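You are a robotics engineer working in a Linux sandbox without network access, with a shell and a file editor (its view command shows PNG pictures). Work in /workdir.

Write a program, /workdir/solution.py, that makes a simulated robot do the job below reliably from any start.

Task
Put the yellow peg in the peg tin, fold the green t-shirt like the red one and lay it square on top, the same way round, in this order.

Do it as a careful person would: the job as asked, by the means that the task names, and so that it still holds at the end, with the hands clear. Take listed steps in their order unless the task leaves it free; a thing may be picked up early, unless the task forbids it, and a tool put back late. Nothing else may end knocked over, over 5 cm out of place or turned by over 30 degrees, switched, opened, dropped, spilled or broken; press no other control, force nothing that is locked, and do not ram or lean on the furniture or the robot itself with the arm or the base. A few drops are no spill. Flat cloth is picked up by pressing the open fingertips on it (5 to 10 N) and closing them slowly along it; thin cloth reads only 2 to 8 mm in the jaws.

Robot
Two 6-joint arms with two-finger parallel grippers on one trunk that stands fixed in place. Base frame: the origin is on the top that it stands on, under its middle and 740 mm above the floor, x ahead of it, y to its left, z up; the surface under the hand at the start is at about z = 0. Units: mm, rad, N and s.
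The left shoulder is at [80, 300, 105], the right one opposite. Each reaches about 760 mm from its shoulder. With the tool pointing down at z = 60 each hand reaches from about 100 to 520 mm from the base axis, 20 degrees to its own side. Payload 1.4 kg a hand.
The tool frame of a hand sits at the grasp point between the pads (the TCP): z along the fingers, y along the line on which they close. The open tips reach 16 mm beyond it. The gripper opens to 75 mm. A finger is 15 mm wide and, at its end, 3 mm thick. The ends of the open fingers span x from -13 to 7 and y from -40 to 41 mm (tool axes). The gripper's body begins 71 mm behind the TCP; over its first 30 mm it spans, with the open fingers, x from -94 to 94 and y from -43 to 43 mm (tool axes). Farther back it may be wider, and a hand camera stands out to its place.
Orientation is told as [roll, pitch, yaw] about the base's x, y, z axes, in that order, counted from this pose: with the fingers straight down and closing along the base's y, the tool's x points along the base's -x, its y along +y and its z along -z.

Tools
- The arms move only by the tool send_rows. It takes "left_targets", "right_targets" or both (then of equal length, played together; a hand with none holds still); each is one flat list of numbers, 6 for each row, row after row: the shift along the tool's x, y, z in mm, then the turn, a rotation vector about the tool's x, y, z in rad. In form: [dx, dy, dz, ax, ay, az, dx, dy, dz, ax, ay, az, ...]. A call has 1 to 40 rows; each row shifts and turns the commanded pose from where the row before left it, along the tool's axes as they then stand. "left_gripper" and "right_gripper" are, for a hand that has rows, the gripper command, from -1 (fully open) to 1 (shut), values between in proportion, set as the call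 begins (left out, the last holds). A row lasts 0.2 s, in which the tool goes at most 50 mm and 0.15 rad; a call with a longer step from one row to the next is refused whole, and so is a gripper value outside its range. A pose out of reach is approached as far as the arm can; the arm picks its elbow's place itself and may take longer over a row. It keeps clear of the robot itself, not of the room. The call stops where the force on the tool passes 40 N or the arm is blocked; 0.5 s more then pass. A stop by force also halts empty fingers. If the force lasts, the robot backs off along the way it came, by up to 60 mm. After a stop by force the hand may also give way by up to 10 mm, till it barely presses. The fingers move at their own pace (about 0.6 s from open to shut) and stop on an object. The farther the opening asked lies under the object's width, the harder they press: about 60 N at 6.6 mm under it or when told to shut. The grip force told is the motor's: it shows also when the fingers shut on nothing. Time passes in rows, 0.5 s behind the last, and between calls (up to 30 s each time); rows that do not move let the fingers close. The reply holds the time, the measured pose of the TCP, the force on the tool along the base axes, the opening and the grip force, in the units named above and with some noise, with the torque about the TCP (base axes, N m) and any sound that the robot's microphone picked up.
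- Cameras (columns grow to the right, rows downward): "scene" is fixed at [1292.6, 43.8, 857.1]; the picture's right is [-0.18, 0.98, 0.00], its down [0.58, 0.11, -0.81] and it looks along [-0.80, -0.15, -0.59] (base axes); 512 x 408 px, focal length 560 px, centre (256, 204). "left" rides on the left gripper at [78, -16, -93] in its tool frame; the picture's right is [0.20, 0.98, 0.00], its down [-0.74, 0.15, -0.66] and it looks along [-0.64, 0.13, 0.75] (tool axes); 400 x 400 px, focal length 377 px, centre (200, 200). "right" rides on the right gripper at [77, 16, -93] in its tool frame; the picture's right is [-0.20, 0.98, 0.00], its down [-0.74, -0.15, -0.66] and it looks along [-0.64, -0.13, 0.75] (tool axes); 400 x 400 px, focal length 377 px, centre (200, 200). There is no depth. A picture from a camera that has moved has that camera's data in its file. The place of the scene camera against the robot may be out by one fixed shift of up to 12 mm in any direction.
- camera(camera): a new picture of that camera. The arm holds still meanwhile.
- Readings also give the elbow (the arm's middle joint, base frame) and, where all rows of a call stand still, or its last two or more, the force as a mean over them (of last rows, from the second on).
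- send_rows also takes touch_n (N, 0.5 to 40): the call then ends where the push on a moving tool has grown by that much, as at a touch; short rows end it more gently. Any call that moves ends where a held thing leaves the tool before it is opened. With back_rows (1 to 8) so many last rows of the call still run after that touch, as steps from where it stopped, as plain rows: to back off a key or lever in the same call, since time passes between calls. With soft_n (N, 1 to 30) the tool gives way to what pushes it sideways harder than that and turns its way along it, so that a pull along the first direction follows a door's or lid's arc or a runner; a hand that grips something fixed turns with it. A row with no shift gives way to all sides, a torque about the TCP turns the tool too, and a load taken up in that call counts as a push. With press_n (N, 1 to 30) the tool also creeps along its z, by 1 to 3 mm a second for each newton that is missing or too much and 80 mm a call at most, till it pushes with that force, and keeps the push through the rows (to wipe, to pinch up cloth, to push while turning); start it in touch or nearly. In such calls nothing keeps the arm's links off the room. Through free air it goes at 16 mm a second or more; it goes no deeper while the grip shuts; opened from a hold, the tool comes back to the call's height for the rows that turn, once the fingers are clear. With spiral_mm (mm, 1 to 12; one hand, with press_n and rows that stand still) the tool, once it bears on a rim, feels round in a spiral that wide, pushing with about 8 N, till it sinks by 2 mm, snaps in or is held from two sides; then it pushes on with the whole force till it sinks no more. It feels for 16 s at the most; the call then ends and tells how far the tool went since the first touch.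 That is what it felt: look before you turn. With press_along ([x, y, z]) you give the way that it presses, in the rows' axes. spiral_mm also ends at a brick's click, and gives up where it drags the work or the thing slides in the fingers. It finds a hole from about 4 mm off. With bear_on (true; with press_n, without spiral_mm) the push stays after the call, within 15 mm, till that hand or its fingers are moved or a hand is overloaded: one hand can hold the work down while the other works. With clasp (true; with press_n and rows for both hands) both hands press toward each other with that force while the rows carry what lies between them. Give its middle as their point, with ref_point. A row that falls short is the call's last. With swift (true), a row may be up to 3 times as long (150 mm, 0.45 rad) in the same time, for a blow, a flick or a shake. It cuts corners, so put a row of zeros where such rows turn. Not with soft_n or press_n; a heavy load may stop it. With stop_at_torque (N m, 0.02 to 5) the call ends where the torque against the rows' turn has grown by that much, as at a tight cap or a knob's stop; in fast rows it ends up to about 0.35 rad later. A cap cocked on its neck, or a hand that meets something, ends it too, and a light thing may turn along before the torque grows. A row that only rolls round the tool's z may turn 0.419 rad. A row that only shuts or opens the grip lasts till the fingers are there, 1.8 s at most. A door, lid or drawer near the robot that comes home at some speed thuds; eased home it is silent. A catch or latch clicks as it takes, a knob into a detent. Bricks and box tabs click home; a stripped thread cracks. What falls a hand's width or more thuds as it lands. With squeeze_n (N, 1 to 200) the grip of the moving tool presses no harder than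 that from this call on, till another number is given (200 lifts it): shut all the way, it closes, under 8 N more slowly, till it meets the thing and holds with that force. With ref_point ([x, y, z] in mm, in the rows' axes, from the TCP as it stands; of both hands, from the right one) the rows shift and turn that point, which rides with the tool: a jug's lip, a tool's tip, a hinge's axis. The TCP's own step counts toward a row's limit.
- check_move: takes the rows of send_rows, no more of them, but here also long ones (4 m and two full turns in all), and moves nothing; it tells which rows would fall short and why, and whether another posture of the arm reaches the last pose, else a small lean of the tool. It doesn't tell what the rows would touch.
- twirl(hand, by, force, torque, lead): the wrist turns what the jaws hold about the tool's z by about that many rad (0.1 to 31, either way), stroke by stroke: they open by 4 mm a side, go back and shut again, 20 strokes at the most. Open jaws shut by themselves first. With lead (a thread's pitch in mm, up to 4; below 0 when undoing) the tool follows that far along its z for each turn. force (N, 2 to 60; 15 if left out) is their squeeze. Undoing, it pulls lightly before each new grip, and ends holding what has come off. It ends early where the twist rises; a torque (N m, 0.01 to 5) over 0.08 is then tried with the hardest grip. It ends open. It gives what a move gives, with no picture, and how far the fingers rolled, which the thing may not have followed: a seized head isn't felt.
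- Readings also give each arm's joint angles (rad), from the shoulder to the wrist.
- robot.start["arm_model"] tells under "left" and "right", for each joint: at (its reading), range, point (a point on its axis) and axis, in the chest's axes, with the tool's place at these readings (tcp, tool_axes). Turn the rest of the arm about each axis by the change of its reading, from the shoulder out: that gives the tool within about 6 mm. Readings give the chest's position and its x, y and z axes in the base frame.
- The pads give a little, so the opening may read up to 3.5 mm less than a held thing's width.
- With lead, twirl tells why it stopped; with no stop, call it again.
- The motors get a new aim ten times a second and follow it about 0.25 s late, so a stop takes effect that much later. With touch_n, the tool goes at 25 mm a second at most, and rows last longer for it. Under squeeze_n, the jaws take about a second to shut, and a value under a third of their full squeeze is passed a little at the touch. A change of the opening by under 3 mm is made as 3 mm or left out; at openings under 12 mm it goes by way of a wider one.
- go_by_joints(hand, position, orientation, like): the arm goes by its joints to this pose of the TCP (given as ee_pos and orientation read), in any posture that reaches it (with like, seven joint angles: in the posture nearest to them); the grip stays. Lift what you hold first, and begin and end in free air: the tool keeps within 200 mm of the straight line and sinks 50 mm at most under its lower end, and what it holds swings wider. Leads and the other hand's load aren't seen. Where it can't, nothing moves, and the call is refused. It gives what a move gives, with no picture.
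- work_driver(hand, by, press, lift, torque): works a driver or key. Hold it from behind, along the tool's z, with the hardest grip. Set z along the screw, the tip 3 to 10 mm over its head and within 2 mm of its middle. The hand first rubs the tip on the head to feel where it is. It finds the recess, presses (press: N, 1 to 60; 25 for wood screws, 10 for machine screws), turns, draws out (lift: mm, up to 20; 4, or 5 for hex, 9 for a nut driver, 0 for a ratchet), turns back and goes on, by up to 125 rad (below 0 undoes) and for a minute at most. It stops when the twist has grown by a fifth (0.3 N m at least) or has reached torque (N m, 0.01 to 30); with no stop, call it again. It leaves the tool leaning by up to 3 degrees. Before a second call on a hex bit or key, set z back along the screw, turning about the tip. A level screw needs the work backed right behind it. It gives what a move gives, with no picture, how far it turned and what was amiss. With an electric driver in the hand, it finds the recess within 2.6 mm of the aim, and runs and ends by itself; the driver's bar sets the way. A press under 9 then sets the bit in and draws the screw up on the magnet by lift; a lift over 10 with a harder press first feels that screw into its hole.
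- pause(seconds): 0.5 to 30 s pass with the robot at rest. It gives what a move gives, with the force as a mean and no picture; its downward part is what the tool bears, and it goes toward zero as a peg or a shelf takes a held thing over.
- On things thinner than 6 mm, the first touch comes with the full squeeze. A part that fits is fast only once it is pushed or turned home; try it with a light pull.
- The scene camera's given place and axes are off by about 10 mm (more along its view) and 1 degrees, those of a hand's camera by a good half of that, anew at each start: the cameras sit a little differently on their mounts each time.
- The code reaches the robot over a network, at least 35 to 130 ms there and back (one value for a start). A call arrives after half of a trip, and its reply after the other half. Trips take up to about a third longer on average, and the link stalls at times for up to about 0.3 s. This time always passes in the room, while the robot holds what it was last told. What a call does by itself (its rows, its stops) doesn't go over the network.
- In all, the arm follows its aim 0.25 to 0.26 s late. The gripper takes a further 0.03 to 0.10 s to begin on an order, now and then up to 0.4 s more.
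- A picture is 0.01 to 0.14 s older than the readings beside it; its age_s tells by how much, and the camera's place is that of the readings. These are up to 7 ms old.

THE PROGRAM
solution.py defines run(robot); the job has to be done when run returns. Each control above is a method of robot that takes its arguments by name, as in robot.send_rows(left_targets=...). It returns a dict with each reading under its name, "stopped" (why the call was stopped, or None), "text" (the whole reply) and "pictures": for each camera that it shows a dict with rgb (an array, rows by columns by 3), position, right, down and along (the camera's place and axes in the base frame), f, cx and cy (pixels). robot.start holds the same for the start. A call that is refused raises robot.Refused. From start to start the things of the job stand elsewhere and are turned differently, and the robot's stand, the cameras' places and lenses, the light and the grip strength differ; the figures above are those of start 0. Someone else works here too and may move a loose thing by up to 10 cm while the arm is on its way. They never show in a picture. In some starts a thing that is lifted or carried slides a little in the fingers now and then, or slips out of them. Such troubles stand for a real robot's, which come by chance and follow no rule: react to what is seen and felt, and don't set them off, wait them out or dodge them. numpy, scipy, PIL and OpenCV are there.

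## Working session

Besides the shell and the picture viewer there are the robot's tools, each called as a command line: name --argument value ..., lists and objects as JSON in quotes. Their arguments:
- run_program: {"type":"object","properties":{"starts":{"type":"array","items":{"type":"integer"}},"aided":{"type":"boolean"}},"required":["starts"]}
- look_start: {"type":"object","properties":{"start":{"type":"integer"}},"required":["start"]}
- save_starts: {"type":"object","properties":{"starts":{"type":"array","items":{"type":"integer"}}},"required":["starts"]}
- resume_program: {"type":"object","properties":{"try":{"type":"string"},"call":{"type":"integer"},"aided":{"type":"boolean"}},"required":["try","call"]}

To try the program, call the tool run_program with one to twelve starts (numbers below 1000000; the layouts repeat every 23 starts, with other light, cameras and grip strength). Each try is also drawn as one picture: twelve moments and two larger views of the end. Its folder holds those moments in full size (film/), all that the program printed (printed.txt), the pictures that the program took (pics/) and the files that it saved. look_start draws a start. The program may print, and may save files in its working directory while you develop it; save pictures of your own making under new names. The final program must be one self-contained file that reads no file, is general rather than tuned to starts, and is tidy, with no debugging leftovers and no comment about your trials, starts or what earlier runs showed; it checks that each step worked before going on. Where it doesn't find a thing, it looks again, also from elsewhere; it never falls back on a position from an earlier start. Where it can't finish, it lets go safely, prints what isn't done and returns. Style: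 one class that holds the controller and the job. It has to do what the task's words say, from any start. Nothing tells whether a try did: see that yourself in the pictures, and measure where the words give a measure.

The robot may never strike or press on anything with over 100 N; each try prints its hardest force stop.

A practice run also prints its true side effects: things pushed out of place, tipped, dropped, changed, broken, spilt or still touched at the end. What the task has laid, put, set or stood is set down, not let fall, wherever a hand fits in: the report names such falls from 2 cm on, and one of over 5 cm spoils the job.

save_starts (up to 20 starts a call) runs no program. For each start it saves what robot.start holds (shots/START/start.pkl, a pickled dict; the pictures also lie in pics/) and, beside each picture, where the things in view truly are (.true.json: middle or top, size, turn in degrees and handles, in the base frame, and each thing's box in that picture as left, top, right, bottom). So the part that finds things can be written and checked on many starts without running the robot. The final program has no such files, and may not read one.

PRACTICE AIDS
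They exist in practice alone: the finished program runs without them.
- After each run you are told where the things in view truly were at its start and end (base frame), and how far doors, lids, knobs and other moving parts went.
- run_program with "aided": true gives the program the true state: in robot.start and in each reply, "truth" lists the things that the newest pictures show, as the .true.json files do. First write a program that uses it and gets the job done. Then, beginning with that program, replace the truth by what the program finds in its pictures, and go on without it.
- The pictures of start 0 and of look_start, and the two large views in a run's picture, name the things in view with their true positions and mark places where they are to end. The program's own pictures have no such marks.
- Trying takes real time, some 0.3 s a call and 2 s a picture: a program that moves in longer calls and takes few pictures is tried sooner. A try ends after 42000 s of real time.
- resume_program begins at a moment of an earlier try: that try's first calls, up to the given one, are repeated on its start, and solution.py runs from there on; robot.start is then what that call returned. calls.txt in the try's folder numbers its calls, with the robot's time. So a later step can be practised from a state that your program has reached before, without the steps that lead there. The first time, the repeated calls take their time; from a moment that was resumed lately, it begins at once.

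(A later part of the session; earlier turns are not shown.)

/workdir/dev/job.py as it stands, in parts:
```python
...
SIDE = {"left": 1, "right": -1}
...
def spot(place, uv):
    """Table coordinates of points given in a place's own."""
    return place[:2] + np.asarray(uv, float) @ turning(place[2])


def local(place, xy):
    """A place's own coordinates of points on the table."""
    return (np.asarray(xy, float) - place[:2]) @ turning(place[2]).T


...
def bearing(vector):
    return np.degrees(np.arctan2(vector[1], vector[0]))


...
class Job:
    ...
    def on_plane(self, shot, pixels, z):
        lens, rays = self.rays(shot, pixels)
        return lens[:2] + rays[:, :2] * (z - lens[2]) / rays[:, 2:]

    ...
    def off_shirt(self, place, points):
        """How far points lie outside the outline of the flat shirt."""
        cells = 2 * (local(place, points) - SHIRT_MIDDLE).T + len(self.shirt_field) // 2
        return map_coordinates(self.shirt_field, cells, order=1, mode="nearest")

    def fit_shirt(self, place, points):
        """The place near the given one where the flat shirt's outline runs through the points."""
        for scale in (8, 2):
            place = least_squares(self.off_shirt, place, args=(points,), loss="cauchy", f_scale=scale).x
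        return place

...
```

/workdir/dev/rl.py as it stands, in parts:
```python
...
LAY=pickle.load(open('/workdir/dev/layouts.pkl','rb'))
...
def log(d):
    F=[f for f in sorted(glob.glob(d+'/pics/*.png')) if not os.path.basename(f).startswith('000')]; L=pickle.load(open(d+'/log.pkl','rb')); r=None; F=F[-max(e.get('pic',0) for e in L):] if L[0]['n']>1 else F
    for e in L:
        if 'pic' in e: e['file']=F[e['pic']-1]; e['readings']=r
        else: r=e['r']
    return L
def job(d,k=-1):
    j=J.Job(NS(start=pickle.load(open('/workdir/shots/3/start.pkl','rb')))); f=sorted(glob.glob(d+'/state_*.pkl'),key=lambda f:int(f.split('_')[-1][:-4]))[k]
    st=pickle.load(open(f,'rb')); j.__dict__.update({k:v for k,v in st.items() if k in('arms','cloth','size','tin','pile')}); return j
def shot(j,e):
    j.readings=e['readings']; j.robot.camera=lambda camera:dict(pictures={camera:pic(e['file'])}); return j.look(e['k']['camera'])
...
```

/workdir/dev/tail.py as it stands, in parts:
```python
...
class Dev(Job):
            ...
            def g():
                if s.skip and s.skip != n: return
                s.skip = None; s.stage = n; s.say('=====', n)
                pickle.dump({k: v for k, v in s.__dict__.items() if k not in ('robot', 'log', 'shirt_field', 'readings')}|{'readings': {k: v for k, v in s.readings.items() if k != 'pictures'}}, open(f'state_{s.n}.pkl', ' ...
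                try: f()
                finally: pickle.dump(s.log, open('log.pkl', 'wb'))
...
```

View /workdir/view/t.png

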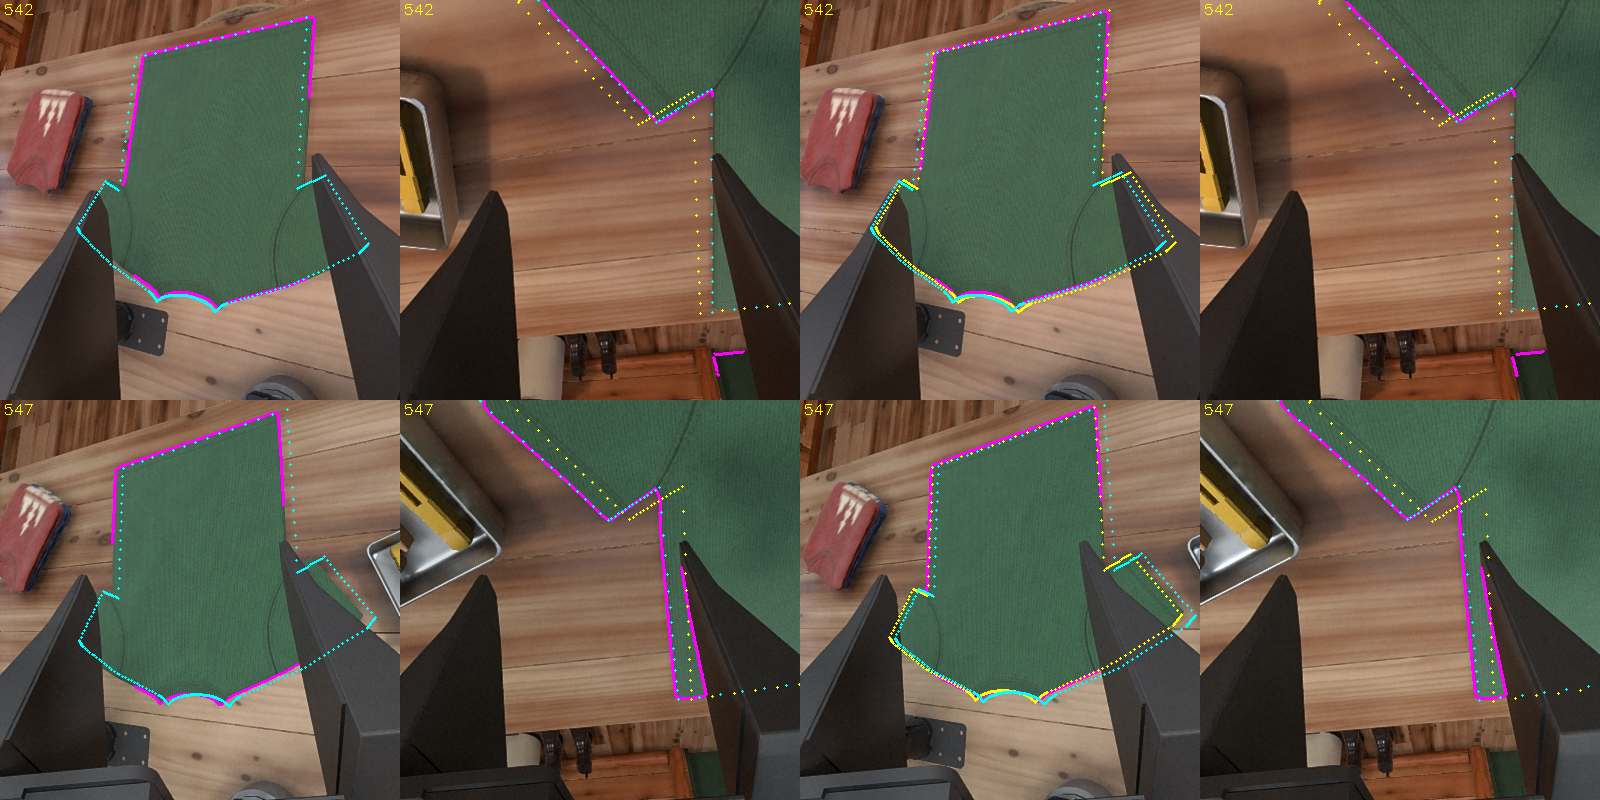

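```bash
cd /workdir/dev; cat > slv.py <<'EOF'
from rl import *
for d in sys.argv[1:]:
    L=log(d); j=job(d); E=[e for e in L if 'p' in e and e['stage']=='folding the sides in']; out=[]; k=0; g=LAY[int(d[-3:])%23]['green t-shirt']; T=np.r_[g['neck'][:2],J.bearing(np.array(g['own_corners'])[:2,:2].mean(0)-g['neck'][:2])]
    near=[i for i,e in enumerate(E) if e['p'][2]<280]
    for k,i in enumerate(near[:2]):
        e=E[i]; h=e['k']['camera']; side=J.SIDE[h]; c=e['cloth']; s=shot(j,e); P=j.on_plane(s,s.edges,3); first=h==E[near[0]]['k']['camera']
        P=P[side*J.local(c,P)[:,1]>(-300 if first else -55)]; n=j.fit_shirt(c,P); G=np.multiply(J.SLEEVE_GRIP,(1,side))
        out.append(f"{h[0]} n{len(P)} m0 {np.median(abs(j.off_shirt(c,P))):.1f} m1 {np.median(abs(j.off_shirt(n,P))):.1f} d{(J.local(c,J.spot(n,G))-G).round()} a{n[2]-c[2]:.1f}"+(f" T{(J.local(T,J.spot(n,G))-G).round()} a{n[2]-T[2]:.1f}" if first else ''))
    print(d[-3:],' | '.join(out))
EOF
python3 slv.py ../runs/029_* ../runs/041_* ../runs/027_*
```

```text
507 r n327 m0 2.0 m1 0.5 d[-0.  2.] a0.2 T[ 0. -2.] a0.2 | l n443 m0 2.3 m1 0.4 d[-4.  0.] a0.9
508 r n481 m0 1.4 m1 0.5 d[ 0. -1.] a0.0 T[0. 1.] a-0.2 | l n445 m0 1.2 m1 0.5 d[-3.  1.] a-0.0
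509 r n381 m0 0.8 m1 0.3 d[-1. -1.] a0.8 T[ 1. -1.] a0.6 | l n461 m0 2.0 m1 0.4 d[-5.  1.] a-0.0
510 r n507 m0 3.0 m1 0.4 d[-2. -4.] a-0.0 T[-2.  2.] a-0.5 | l n530 m0 2.5 m1 0.4 d[-4.  0.] a0.8
512 r n375 m0 0.5 m1 0.3 d[-0. -0.] a0.3 T[1. 1.] a-0.4 | l n340 m0 2.3 m1 0.3 d[-2. -1.] a-0.6
513 r n480 m0 2.3 m1 0.4 d[-4. -1.] a-0.5 T[3. 1.] a-0.4 | l n574 m0 1.0 m1 0.6 d[-1.  0.] a1.3
515 r n449 m0 0.8 m1 0.4 d[-2. -2.] a0.5 T[1. 1.] a-0.0 | l n573 m0 4.6 m1 0.4 d[-7.  5.] a-0.3
516 r n460 m0 3.2 m1 0.7 d[-1. -4.] a0.3 T[ 2. -0.] a-0.7 | l n551 m0 6.1 m1 0.4 d[-6.  5.] a0.3
518 r n425 m0 1.2 m1 0.5 d[-1. -2.] a-0.1 T[ 2. -2.] a0.2 | l n452 m0 3.6 m1 0.4 d[2. 3.] a0.9
521 r n490 m0 1.9 m1 0.5 d[-3.  0.] a-0.1 T[1. 1.] a-0.1 | l n514 m0 1.8 m1 0.5 d[-2. -0.] a1.2
523 r n371 m0 3.9 m1 0.3 d[-4.  2.] a-0.6 T[1. 1.] a-0.0 | l n514 m0 1.5 m1 0.4 d[-2. -1.] a0.1
528 r n437 m0 2.0 m1 0.4 d[-1. -3.] a0.3 T[-2.  4.] a-0.2 | l n466 m0 3.1 m1 0.5 d[-4. -1.] a-0.5
529 r n379 m0 1.5 m1 0.3 d[-2. -0.] a-0.3 T[2. 0.] a-0.2 | l n368 m0 2.9 m1 0.4 d[-3. -1.] a-0.4
530 r n412 m0 2.6 m1 0.3 d[-4. -0.] a1.0 T[ 2. -4.] a0.7 | l n629 m0 4.3 m1 0.4 d[-3.  4.] a1.0
534 r n490 m0 4.0 m1 0.4 d[ 1. -5.] a0.5 T[1. 3.] a-0.3 | l n526 m0 1.4 m1 0.4 d[-1.  2.] a-0.1
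537 l n431 m0 2.5 m1 0.3 d[-5.  1.] a0.2 T[1. 1.] a-0.1 | r n331 m0 1.5 m1 0.3 d[7. 3.] a0.5
540 r n485 m0 1.5 m1 0.4 d[-3. -0.] a-0.0 T[-0.  2.] a-0.3 | l n475 m0 2.8 m1 0.5 d[-6.  1.] a-0.9
542 r n367 m0 10.9 m1 0.4 d[ 1. 13.] a0.1 T[3. 3.] a-0.2 | r n364 m0 12.4 m1 0.4 d[-1. 14.] a-0.2 T[3. 4.] a-0.3
543 r n424 m0 0.6 m1 0.4 d[-0. -0.] a0.3 T[1. 2.] a-0.4 | l n328 m0 2.4 m1 0.3 d[-3. -1.] a-0.9
545 r n460 m0 0.9 m1 0.4 d[-0.  1.] a-0.3 T[1. 3.] a-0.7 | l n548 m0 2.0 m1 0.5 d[-2. -1.] a0.8
547 r n740 m0 11.4 m1 0.8 d[ -3. -16.] a-0.3 T[-0. -1.] a-0.5 | r n741 m0 11.5 m1 0.8 d[ -7. -18.] a-0.3 T[-1. -1.] a-0.7
548 r n489 m0 2.1 m1 0.4 d[-1. -3.] a0.5 T[ 1. -2.] a0.4 | l n433 m0 2.5 m1 0.4 d[-4.  0.] a-0.3
549 r n461 m0 0.9 m1 0.3 d[-2. -1.] a0.0 T[4. 1.] a-0.0 | l n578 m0 1.8 m1 0.4 d[-5.  2.] a-0.1
550 r n472 m0 4.4 m1 0.3 d[ 1. -5.] a0.4 T[0. 2.] a0.3 | l n528 m0 2.2 m1 0.5 d[-3.  3.] a-0.3
483 r n417 m0 1.5 m1 0.4 d[-2. -2.] a-0.3 T[ 1. -1.] a0.1 | l n333 m0 2.5 m1 0.3 d[-3. -1.] a-0.6
484 r n425 m0 2.3 m1 0.3 d[ 0. -3.] a0.2 T[ 1. -0.] a0.1 | l n520 m0 2.4 m1 0.4 d[-3.  2.] a0.4
488 r n427 m0 1.5 m1 0.4 d[-1. -2.] a0.8 T[3. 2.] a0.2 | l n588 m0 1.2 m1 0.5 d[-3.  2.] a-0.4
489 r n455 m0 2.6 m1 0.4 d[-2. -4.] a0.6 T[ 3. -3.] a0.9 | l n327 m0 3.4 m1 0.3 d[-4. -1.] a-0.4
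491 l n481 m0 1.3 m1 0.3 d[-2.  2.] a-0.4 T[4. 3.] a-0.1 | r n451 m0 5.8 m1 0.4 d[ 2. -6.] a0.8
493 r n413 m0 0.8 m1 0.7 d[-1. -0.] a-0.2 T[-2.  4.] a-0.6 | l n554 m0 3.5 m1 0.5 d[-4.  3.] a0.2
494 r n427 m0 0.8 m1 0.5 d[-1. -0.] a-0.3 T[2. 3.] a-0.5 | l n467 m0 5.4 m1 0.5 d[-3. -5.] a-0.5
498 r n327 m0 2.3 m1 0.5 d[-0.  3.] a-0.1 T[-1.  8.] a-0.9 | l n581 m0 1.8 m1 0.5 d[-6.  3.] a-0.4
500 r n364 m0 2.6 m1 0.4 d[-6. -1.] a0.4 T[-2. -1.] a0.6 | l n535 m0 5.0 m1 0.5 d[-5.  3.] a0.5
501 r n507 m0 2.6 m1 0.7 d[-2. -3.] a0.1 T[1. 0.] a0.3 | l n537 m0 1.2 m1 0.4 d[-2.  1.] a0.0
502 r n485 m0 1.4 m1 0.4 d[-3. -1.] a0.3 T[-1. -1.] a0.4 | l n580 m0 2.6 m1 0.4 d[-3.  1.] a0.6
504 r n458 m0 0.7 m1 0.3 d[-2. -1.] a0.5 T[-0.  1.] a0.4 | l n443 m0 3.4 m1 0.6 d[-5. -1.] a0.8
```

```bash
cd /workdir/dev; cat job.py | sed -n 1,520p
```

```text
"""Put the yellow peg in its tin, fold the green t-shirt and lay it on the red one.

Lengths are in mm and headings in degrees. A place is (x, y, heading); (u, v)
are the coordinates along that heading and to its left. A shirt's heading runs
from its collar to its other end.

The arms and their cameras are first calibrated on the outline of the flat
shirt. Its sides are then folded in, its collar end is folded over to the hem,
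and the packet is turned on the table and drawn up onto the pile.
"""
from contextlib import suppress
from types import SimpleNamespace

import cv2
import numpy as np
from scipy.ndimage import map_coordinates
from scipy.optimize import least_squares, minimize
from scipy.spatial.transform import Rotation

HANDS = ("left", "right")
SIDE = {"left": 1, "right": -1}
JOINTS = [0, 1, 3, 4, 5, 6]
DOWN = np.diag([-1.0, 1.0, -1.0])
TIP = np.array([-3.0, 0.0, 16.0])
OPEN = 75

# Spread of an arm's errors: joint offsets, camera turn, camera shift, hand shift.
ERROR_SPREAD = np.r_[np.radians([0.5, 0.5, 0.6, 2.3, 1.3, 1.5] + [0.4] * 3), [3.5] * 3, [3.0] * 3]

# What the fingers hide in the right hand's picture, open and holding the peg.
FINGERS = (
    [(0, 212), (50, 160), (56, 144), (112, 144), (124, 190), (134, 280), (130, 352),
     (215, 360), (228, 400), (0, 400)],
    [(278, 108), (322, 94), (346, 94), (400, 142), (400, 400), (345, 400), (343, 325), (312, 315),
     (298, 220), (278, 155)],
)
HOLDING = ([(150, 0), (215, 0), (240, 140), (400, 330), (400, 400), (20, 400), (75, 270), (160, 170)],)

# The part of the table that is searched, as a grid.
CELL = 2.0
TABLE_X = np.arange(0, 740, CELL)
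TABLE_Y = np.arange(-520, 780, CELL)

# Half the outline of the flat shirt, from the middle of its neck, and the things' sizes.
HALF_SHIRT = np.array([
    (0, 0), (-2.2, 20.9), (-4.5, 31.1), (-8.6, 42.9), (-16.5, 53.5), (-6.7, 63.9), (-2.2, 72.6),
    (33.8, 162.6), (84.4, 249.3), (96.8, 260), (186.7, 203.5), (169.5, 166), (434.5, 166),
])
SHIRT = np.vstack([HALF_SHIRT, HALF_SHIRT[:0:-1] * (1, -1)])
SHIRT_LENGTH = 434.5
SHIRT_MIDDLE = np.array([SHIRT_LENGTH / 2, 0])
SLEEVE_GRIP = (137, 222)
FOLD_LINE = 86
LAYER = 1.4
PILE_TOP = 42
FOLDED = np.array([222.0, 184.0])
BESIDE = np.array([0.0, -225.0])
PEG = np.array([90.0, 16.0])
TIN = np.array([135.0, 110.0])
TIN_RIM, TIN_FLOOR = 35, 4


def wrap(angle, period=360):
    return (angle + period / 2) % period - period / 2


def turning(heading):
    c, s = np.cos(np.radians(heading)), np.sin(np.radians(heading))
    return np.array([[c, s], [-s, c]])


def spot(place, uv):
    """Table coordinates of points given in a place's own."""
    return place[:2] + np.asarray(uv, float) @ turning(place[2])


def local(place, xy):
    """A place's own coordinates of points on the table."""
    return (np.asarray(xy, float) - place[:2]) @ turning(place[2]).T


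def distance(a, b):
    return np.hypot(*(a[:2] - b[:2]))


def bearing(vector):
    return np.degrees(np.arctan2(vector[1], vector[0]))


def rectangle(size):
    return np.array([(1, 1), (-1, 1), (-1, -1), (1, -1)]) * size / 2


def about(axis, angle):
    x, y, z = axis
    cross = np.array([[0, -z, y], [z, 0, -x], [-y, x, 0]])
    return np.eye(3) + np.sin(angle) * cross + (1 - np.cos(angle)) * cross @ cross


def attitude(yaw, lean=0, tilt=0):
    """Tool axes: fingers leaning toward the yaw, and tilted about it toward its right."""
    return Rotation.from_euler("ZXY", [yaw, -tilt, -lean], degrees=True).as_matrix() @ DOWN


def arch(start, end, peak, count):
    """Points on the half ellipse from start (left out) to end."""
    start, end = np.array(start, float), np.array(end, float)
    angles = np.linspace(0, np.pi, count + 1)[1:]
    points = start + np.outer((1 - np.cos(angles)) / 2, end - start)
    points[:, 2] += (peak - points[:, 2]) * np.sin(angles)
    return list(points)


def filled(polygon, half, cell):
    """A square mask, reaching `half` from the origin, that is 1 inside the polygon."""
    middle = int(half / cell)
    mask = np.zeros((2 * middle + 1,) * 2, np.uint8)
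    corners = np.round((polygon[:, ::-1] / cell + middle) * 16).astype(np.int32)
    return cv2.fillPoly(mask, [corners], 1, shift=4)


def disc(radius):
    return cv2.getStructuringElement(cv2.MORPH_ELLIPSE, (2 * int(radius / CELL) + 1,) * 2)


def colours(rgb):
    """Masks of the things' colours, by ratios that bear changes of the light."""
    r, g, b = np.moveaxis(np.log(cv2.GaussianBlur(rgb, (0, 0), 0.8) + 4), -1, 0)
    greenness, blueness = 2 * g - r - b, b - r
    green = (r - g < -0.15) & (greenness > 0.3)
    return {
        "green": green,
        "red": (r - g > 0.55) & (greenness < -0.35),
        "yellow": (blueness < -0.6) & (greenness > 0.35),
        "grey": (blueness > -0.3) & (abs(greenness) < 0.15),
        "rim": (blueness - cv2.GaussianBlur(blueness, (0, 0), 4) > 0.05) & ~green,
    }


def green_edges(rgb):
    """Pixels (column, row) where green cloth borders on something reddish, such as wood."""
    blurred = cv2.GaussianBlur(rgb, (0, 0), 0.7)
    excess = blurred[..., 1] - blurred[..., 0]
    share = excess / (blurred[..., 1] + blurred[..., 0] + 10)
    points = []
    for axis, a, b in ((0, excess[:-1], excess[1:]), (1, excess[:, :-1], excess[:, 1:])):
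        crossing = (a > 0) != (b > 0)
        found = np.argwhere(crossing).astype(float)
        found[:, axis] += a[crossing] / (a - b)[crossing]
        points.append(found)
    points = np.vstack(points).T
    slopes = np.gradient(cv2.GaussianBlur(excess, (0, 0), 1.2))
    inward = np.array([map_coordinates(slope, points, order=1) for slope in slopes])
    inward /= np.linalg.norm(inward, axis=0) + 1e-9
    inside, near, far = (map_coordinates(share, points + k * inward, order=1) for k in (3, -3, -5))
    bluish = map_coordinates(blurred[..., 2] - blurred[..., 1], points + 3 * inward, order=1) > 0
    return points.T[(inside > 0.06) & (near < -0.05) & (far < -0.05) & ~bluish, ::-1]


class Job:
    """The controller of both arms and the job that it does with them."""

    def __init__(self, robot):
        self.robot = robot
        self.readings = robot.start
        self.arms = {hand: self.model_arm(hand) for hand in HANDS}
        for hand in HANDS:
            self.take_readings_as_command(hand)
        inside = filled(SHIRT - SHIRT_MIDDLE, 350, 0.5)
        self.shirt_field = 0.5 * (cv2.distanceTransform(1 - inside, cv2.DIST_L2, 0)
                                  - cv2.distanceTransform(inside, cv2.DIST_L2, 0))
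        self.cloth = self.size = self.tin = self.pile = self.table_end = None

    # ------------------------------------------------------------ the arms' model

    def model_arm(self, hand):
        start = self.robot.start
        given, chest = start["arm_model"][hand], np.array(start["chest position"])
        points = np.array(given["point"])[JOINTS] + chest
        axes = np.array(given["axis"])[JOINTS]
        axes /= np.linalg.norm(axes, axis=1)[:, None]
        tcp = np.array(given["tcp"]) + chest
        tool = Rotation.from_matrix(np.array(given["tool_axes"]).T).as_matrix()
        wrist = points[4] + axes[4] * ((points[5] - points[4]) @ axes[4])
        picture = start["pictures"][hand]
        arm = SimpleNamespace(
            at=np.array(given["at"])[JOINTS], limits=np.array(given["range"])[JOINTS],
            points=points, axes=axes, tcp=tcp, tool=tool, base=points[0, :2],
            wrist_to_tcp=tool.T @ (tcp - wrist),
            links=np.linalg.norm(np.diff([*points[1:4], wrist], axis=0), axis=1),
            sign=np.sign([axes[0, 2], 1, 1, 1, -axes[4] @ tool[:, 0], -axes[5] @ tool[:, 2]]),
            lens=tool.T @ (picture["position"] - tcp),
            lens_axes=tool.T @ np.array([picture[k] for k in ("right", "down", "along")]).T,
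            error=np.zeros(len(ERROR_SPREAD)), shift=np.zeros(3))
        arm.zero = arm.at - arm.sign * self.link_angles(arm, tcp, tool)[0]
        arm.home = arm.zero + arm.sign * self.link_angles(arm, (400, arm.base[1], 100), DOWN)[0]
        return arm

    @staticmethod
    def forward(arm, joints):
        """The TCP and the tool's axes that the joint angles give."""
        turn, shift = np.eye(3), np.zeros(3)
        for point, axis, angle in zip(arm.points, arm.axes, joints - arm.at):
            step = about(axis, angle)
            shift = shift + turn @ (point - step @ point)
            turn = turn @ step
        return turn @ arm.tcp + shift, turn @ arm.tool

    @staticmethod
    def link_angles(arm, tcp, tool):
        """The angles between the links for a pose, and how much more the arm could stretch."""
        upper, fore, last = arm.links
        wrist = tcp - tool @ arm.wrist_to_tcp
        out = wrist[:2] - arm.base
        swing = np.arctan2(out[1], out[0])
        m = about((0, 0, 1), -swing) @ tool @ DOWN
        pitch = np.arctan2(m[0, 2], m[2, 2])
        x = np.hypot(*out) - np.hypot(*(arm.points[1, :2] - arm.base)) + last * np.sin(pitch)
        z = wrist[2] - arm.points[1, 2] + last * np.cos(pitch)
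        bend = np.arccos(np.clip((x * x + z * z - upper ** 2 - fore ** 2) / (2 * upper * fore), -1, 1))
        rise = np.arctan2(x, z) - np.arctan2(fore * np.sin(bend), upper + fore * np.cos(bend))
        angles = [swing, rise, bend, pitch - rise - bend,
                  -np.arcsin(np.clip(m[1, 2], -1, 1)), np.arctan2(m[1, 0], m[1, 1])]
        return np.array(angles), upper + fore - np.hypot(x, z)

    def set_error(self, hand, error):
        arm = self.arms[hand]
        arm.error = error
        arm.shift = (self.forward(arm, arm.home)[0] + error[12:]
                     - self.forward(arm, arm.home + error[:6])[0])

    def true_pose(self, hand, joints):
        arm = self.arms[hand]
        tcp, tool = self.forward(arm, joints + arm.error[:6])
        return tcp + arm.shift, tool

    def solve(self, hand, tip, tool):
        """Joint angles that truly put the fingertips there, and their margin to the limits."""
        arm = self.arms[hand]
        angles, spare = self.link_angles(arm, tip - tool @ TIP - arm.shift, tool)
        joints = arm.zero + arm.sign * angles - arm.error[:6]
        return joints, min(*(joints - arm.limits[:, 0]), *(arm.limits[:, 1] - joints),
                           spare / 100 - 0.02)

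    def reach(self, hand, xy, z, tool, inward=0.3):
        """Joint angles for a pose, leaning outward where it is far and inward near the base."""
        out = xy - self.arms[hand].base
        radius = np.hypot(*out)
        axis = np.array([out[1], -out[0], 0]) / radius
        for lean in np.arange(min(0, inward * (radius - 230)), 70):
            joints, margin = self.solve(hand, np.r_[xy, z], about(axis, np.radians(lean)) @ tool)
            if margin > 0.07:
                return joints
        raise RuntimeError(f"the {hand} hand can't reach {np.round(np.r_[xy, z])}")

    def facing(self, hand, xy, heading):
        """That heading or its opposite, whichever points away from the arm's base."""
        outward = bearing(xy - self.arms[hand].base)
        return outward + wrap(heading - outward, 180)

    def joints(self, hand):
        return np.array(self.readings[f"{hand}_joint angles"])[JOINTS]

    def tip(self, hand, joints=None):
        tcp, tool = self.true_pose(hand, self.joints(hand) if joints is None else joints)
        return tcp + tool @ TIP

    def gap(self, hand):
        return self.readings[f"{hand}_finger_gap"]

    # ------------------------------------------------------------ moving

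    def take_readings_as_command(self, hand):
        arm = self.arms[hand]
        arm.aim = self.joints(hand)
        arm.command = self.forward(arm, arm.aim)

    def rows_to(self, hand, goal, count):
        """`count` rows from the command to the goal's joint angles, and the pose they end in."""
        arm = self.arms[hand]
        tcp, tool = arm.command
        rows = []
        for joints in np.linspace(arm.aim, goal, count + 1)[1:]:
            next_tcp, next_tool = self.forward(arm, joints)
            rows.append(np.r_[tool.T @ (next_tcp - tcp),
                              Rotation.from_matrix(tool.T @ next_tool).as_rotvec()])
            tcp, tool = next_tcp, next_tool
        return np.array(rows), (tcp, tool)

    def move(self, paths, gap=None, step=46, turn=0.14, **options):
        """Lead hands together through their lists of joint angles; False if stopped short."""
        rows = {hand: [] for hand in paths}
        for goals in zip(*paths.values()):
            count, excess = 1, np.inf
            while excess > 1:
                legs = {hand: self.rows_to(hand, goal, count) for hand, goal in zip(paths, goals)}
                excess = max((np.linalg.norm(leg.reshape(-1, 2, 3), axis=2) / (step, turn)).max()
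                             for leg, _ in legs.values())
                count = int(count * excess) + 1
            for (hand, (leg, pose)), goal in zip(legs.items(), goals):
                rows[hand] += leg.tolist()
                self.arms[hand].aim, self.arms[hand].command = goal, pose
        for first in range(0, max(map(len, rows.values())), 40):
            call = dict(options)
            for hand in paths:
                call[f"{hand}_targets"] = sum(rows[hand][first:first + 40], [])
                if gap is not None:
                    call[f"{hand}_gripper"] = 1 - 2 * gap / OPEN
            self.readings = self.robot.send_rows(**call)
            if self.readings["stopped"] or "out of reach" in self.readings["text"]:
                for hand in paths:
                    self.take_readings_as_command(hand)
                return False
        return True

    def travel(self, hand, goal, gap=OPEN):
        """Go through free air, on a way that is no lower than its ends."""
        for _ in range(2):
            start = self.arms[hand].aim
            floor = min(self.tip(hand, start)[2], self.tip(hand, goal)[2], 130) - 5
            shares = np.linspace(0, 1, 9)[1:, None]
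            for raised in np.arange(0, 0.6, 0.1):
                way = start + shares * (goal - start)
                way[:, 1] -= raised * np.sin(np.pi * shares[:, 0])
                if min(self.tip(hand, joints)[2] for joints in way) > floor:
                    break
            if self.move({hand: list(way) if raised else [goal]}, gap):
                return
        raise RuntimeError(f"the {hand} arm is blocked on its way")

    def rise(self, hand, z, gap=None):
        """Take the load off the hand where it stands and lift it straight up."""
        here, tip = self.joints(hand), self.tip(hand)
        tool = self.true_pose(hand, here)[1]
        heights = np.linspace(tip[2], max(z, tip[2]), 4)[1:]
        self.move({hand: [here] + [self.reach(hand, tip[:2], h, tool, 0) for h in heights]}, gap)

    def let_go(self, hand, height=130):
        """Lower what the hand still holds till it touches, open the fingers and lift them clear."""
        tip, tool = self.tip(hand), self.true_pose(hand, self.joints(hand))[1]
        if self.holds(hand) and tip[2] > 25:
            self.move({hand: [self.reach(hand, tip[:2], 12, tool, 0)]}, step=10, touch_n=12)
        self.move({hand: [self.joints(hand)] * 3}, np.clip(self.gap(hand), 30, OPEN), squeeze_n=200)
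        self.rise(hand, height)

    def overview(self, hand, target, roll, slant):
        """Joint angles from which the hand's camera sees the target from as high as it can."""
        arm = self.arms[hand]
        sight = arm.lens_axes @ (0, -0.15, 1) / np.hypot(0.15, 1)

        def cost(joints):
            tcp, tool = self.true_pose(hand, joints)
            lens = tcp + tool @ arm.lens
            ray = np.r_[target, 0] - lens
            ray /= np.linalg.norm(ray)
            return (-lens[2] + 30000 * np.sum((ray - tool @ sight) ** 2)
                    + 2 * max(0, np.degrees(np.arccos(-ray[2])) - slant) ** 2)

        swing = np.radians(bearing(target - arm.base))
        guess = [-swing - 0.45 * roll, -0.2, 1.3, 1.45, 1.57 - 0.6 * roll, 2.0 * roll]
        return minimize(cost, guess, bounds=arm.limits + (0.08, -0.08), options={"maxiter": 60}).x

    def park(self, hand):
        self.travel(hand, self.overview(hand, np.array([410.0, SIDE[hand] * 420]), -1, 25))

    # ------------------------------------------------------------ seeing

    def look(self, hand):
        """Take a picture with the hand's camera."""
        picture = self.robot.camera(camera=hand)["pictures"][hand]
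        joints = self.joints(hand)
        tcp, tool = self.forward(self.arms[hand], joints)
        rgb = picture["rgb"].astype(np.float32)
        shot = SimpleNamespace(
            hand=hand, joints=joints, focal=picture["f"], colours=colours(rgb),
            centre=np.array([picture["cx"], picture["cy"]]) - 0.5,
            lens=tool.T @ (picture["position"] - tcp),
            axes=tool.T @ np.array([picture[k] for k in ("right", "down", "along")]).T)
        hidden = [np.array(part, np.int32) for part in (FINGERS if self.gap(hand) > 60 else HOLDING)]
        shot.clear = cv2.fillPoly(np.ones(rgb.shape[:2], np.float32), hidden, 0)[:, ::-SIDE[hand]]
        edges = green_edges(rgb)
        edges = edges[shot.clear[edges[:, 1].astype(int), edges[:, 0].astype(int)] > 0]
        edges = edges[self.rays(shot, edges)[1][:, 2] < -0.35]
        shot.edges = edges[self.on_plane(shot, edges, 0)[:, 0] < TABLE_X[-1]]
        return shot

    def look_from_above(self, hand, target, roll, slant):
        self.travel(hand, self.overview(hand, np.array(target, float), roll, slant))
        return self.look(hand)

    def look_from_near(self, hand, xy, z, yaw):
        self.travel(hand, self.reach(hand, xy, z, attitude(yaw)))
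        return self.look(hand)

    def survey(self, hand, target, slant, find, name, shots=()):
        """Look from one side after another till `find` is sure; its result and the pictures.

        `find` gives a place and a score, which is 1 or more where it is sure. A little less will
        do once further views have brought nothing better.
        """
        shots = list(shots)
        side = SIDE[hand]
        views = [(np.add(target, offset), roll)
                 for offset in ((0, 0), (80, 0), (0, side * 110), (-80, 0), (0, -side * 110))
                 for roll in (side, -side)]
        while True:
            place, score = find(shots[-2:]) if shots else (None, 0)
            if score >= min(1, 1.06 - 0.03 * len(shots)):
                return place, shots[-2:]
            if not views:
                raise RuntimeError(f"can't make out {name}")
            aim, roll = views.pop(0)
            if score > 0.7 and len(shots) % 4 in (1, 2):
                aim = place[:2]
            with suppress(RuntimeError):
                shots.append(self.look_from_above(hand, aim, roll, slant))

    def camera_pose(self, shot):
        error = self.arms[shot.hand].error
        tcp, tool = self.true_pose(shot.hand, shot.joints)
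        return (tcp + tool @ (shot.lens + error[9:12]),
                tool @ Rotation.from_rotvec(error[6:9]).as_matrix() @ shot.axes)

    def rays(self, shot, pixels):
        lens, axes = self.camera_pose(shot)
        return lens, np.c_[(pixels - shot.centre) / shot.focal, np.ones(len(pixels))] @ axes.T

    def on_plane(self, shot, pixels, z):
        lens, rays = self.rays(shot, pixels)
        return lens[:2] + rays[:, :2] * (z - lens[2]) / rays[:, 2:]

    def evidence(self, shots, colour, z):
        """A map of the table: 1 where the colour shows at that height, -1 where not, 0 unseen."""
        x, y = np.meshgrid(TABLE_X, TABLE_Y, indexing="ij")
        total = np.zeros(x.shape, np.float32)
        for shot in shots:
            lens, axes = self.camera_pose(shot)
            seen = (np.dstack([x, y, np.full(x.shape, z)]) - lens) @ axes
            pixels = shot.centre + shot.focal * seen[..., :2] / np.maximum(seen[..., 2:], 1)
            votes = np.where(shot.colours[colour], shot.clear, -shot.clear)
            total += cv2.remap(votes, pixels.astype(np.float32), None, cv2.INTER_LINEAR)
        return np.clip(total, -1, 1)

    @staticmethod
    def match(evidence, outline, headings, rim=12, hollow=False):
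        """The place where a solid or hollow shape fits a map best, and how well: 1 at the most."""
        if hollow:
            evidence = cv2.dilate(np.maximum(evidence, 0), disc(2))
        else:
            evidence = cv2.morphologyEx(evidence, cv2.MORPH_CLOSE, disc(22)) / 2
        half = np.linalg.norm(outline, axis=1).max() + rim + CELL
        best = (None, -np.inf)
        for heading in headings:
            inside = filled(outline @ turning(heading), half, CELL).astype(np.float32)
            around = cv2.dilate(inside, disc(rim)) - cv2.dilate(inside, disc(4 * hollow))
            if hollow:
                inside -= cv2.erode(inside, disc(2))
            kernel = inside / inside.sum() - around / around.sum()
            score = cv2.filter2D(evidence, -1, kernel, borderType=cv2.BORDER_CONSTANT)
            i, j = np.unravel_index(score.argmax(), score.shape)
            if score[i, j] > best[1]:
                best = (np.array([TABLE_X[i], TABLE_Y[j], heading]), float(score[i, j]))
        return best

    @staticmethod
    def sample(evidence, place, size):
        """A map's values over a rectangle at a place, as rows along its heading."""
        u, v = np.meshgrid(*(np.linspace(-0.5, 0.5, 21) * side for side in size), indexing="ij")
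        cells = (spot(place, np.dstack([u, v])) - (TABLE_X[0], TABLE_Y[0])) / CELL
        return map_coordinates(evidence, np.moveaxis(cells, -1, 0), order=1)

    def off_shirt(self, place, points):
        """How far points lie outside the outline of the flat shirt."""
        cells = 2 * (local(place, points) - SHIRT_MIDDLE).T + len(self.shirt_field) // 2
        return map_coordinates(self.shirt_field, cells, order=1, mode="nearest")

    def fit_shirt(self, place, points):
        """The place near the given one where the flat shirt's outline runs through the points."""
        for scale in (8, 2):
            place = least_squares(self.off_shirt, place, args=(points,), loss="cauchy", f_scale=scale).x
        return place

    def find_shirt(self, shots, outline):
        place, score = self.match(self.evidence(shots, "green", 3), outline - SHIRT_MIDDLE,
                                  range(-30, 31, 3), rim=50)
        return place, score / 0.55

    def find_folded(self, shots, z):
        """The place and the size of the folded shirt; sure once all four sides are seen."""
        place, score = self.match(self.evidence(shots, "green", z), rectangle(self.size),
                                  self.cloth[2] + np.arange(-36, 37, 4), rim=30)
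        points = np.vstack([self.on_plane(shot, shot.edges, z) for shot in shots])

        def misfit(box):
            outside = np.max(abs(local(box, points)) - box[3:] / 2, axis=1)
            return np.r_[outside, 0.2 * (box[3:] - self.size)]

        box = np.r_[place, self.size]
        for scale in (10, 3):
            box = least_squares(misfit, box, loss="cauchy", f_scale=scale).x
        uv = local(box, points[abs(misfit(box)[:-2]) < 5])
        sides = (np.c_[uv, -uv] - np.tile(box[3:] / 2, 2)).argmax(axis=1)
        whole = np.bincount(sides, minlength=4).min() >= 20
        return box, min(score / 0.6, 1 if whole else 0.9)

    def find_pile(self, shots):
        """The red shirt's place; its print lies at the end away from the collar."""
        evidence = self.evidence(shots, "red", 32)
        outline = rectangle(FOLDED - (0, 6))
        rough = self.match(evidence, outline, range(-90, 90, 6))[0]
        place, score = self.match(evidence, outline, rough[2] + np.arange(-5, 6))
        printed = np.mean(self.sample(evidence, place, FOLDED - 30) < -0.5, axis=1)
        return place + (0, 0, 180 * (printed[:10].sum() > printed[11:].sum())), score / 0.7

    def find_peg(self, shots):
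        place, score = self.match(self.evidence(shots, "yellow", 10), rectangle(PEG), range(0, 180, 4))
        return place, score / 0.65

    def find_tin(self, shots, headings=range(0, 180, 3)):
        evidence = np.max([self.evidence([shot], "rim", TIN_RIM) for shot in shots], axis=0)
```

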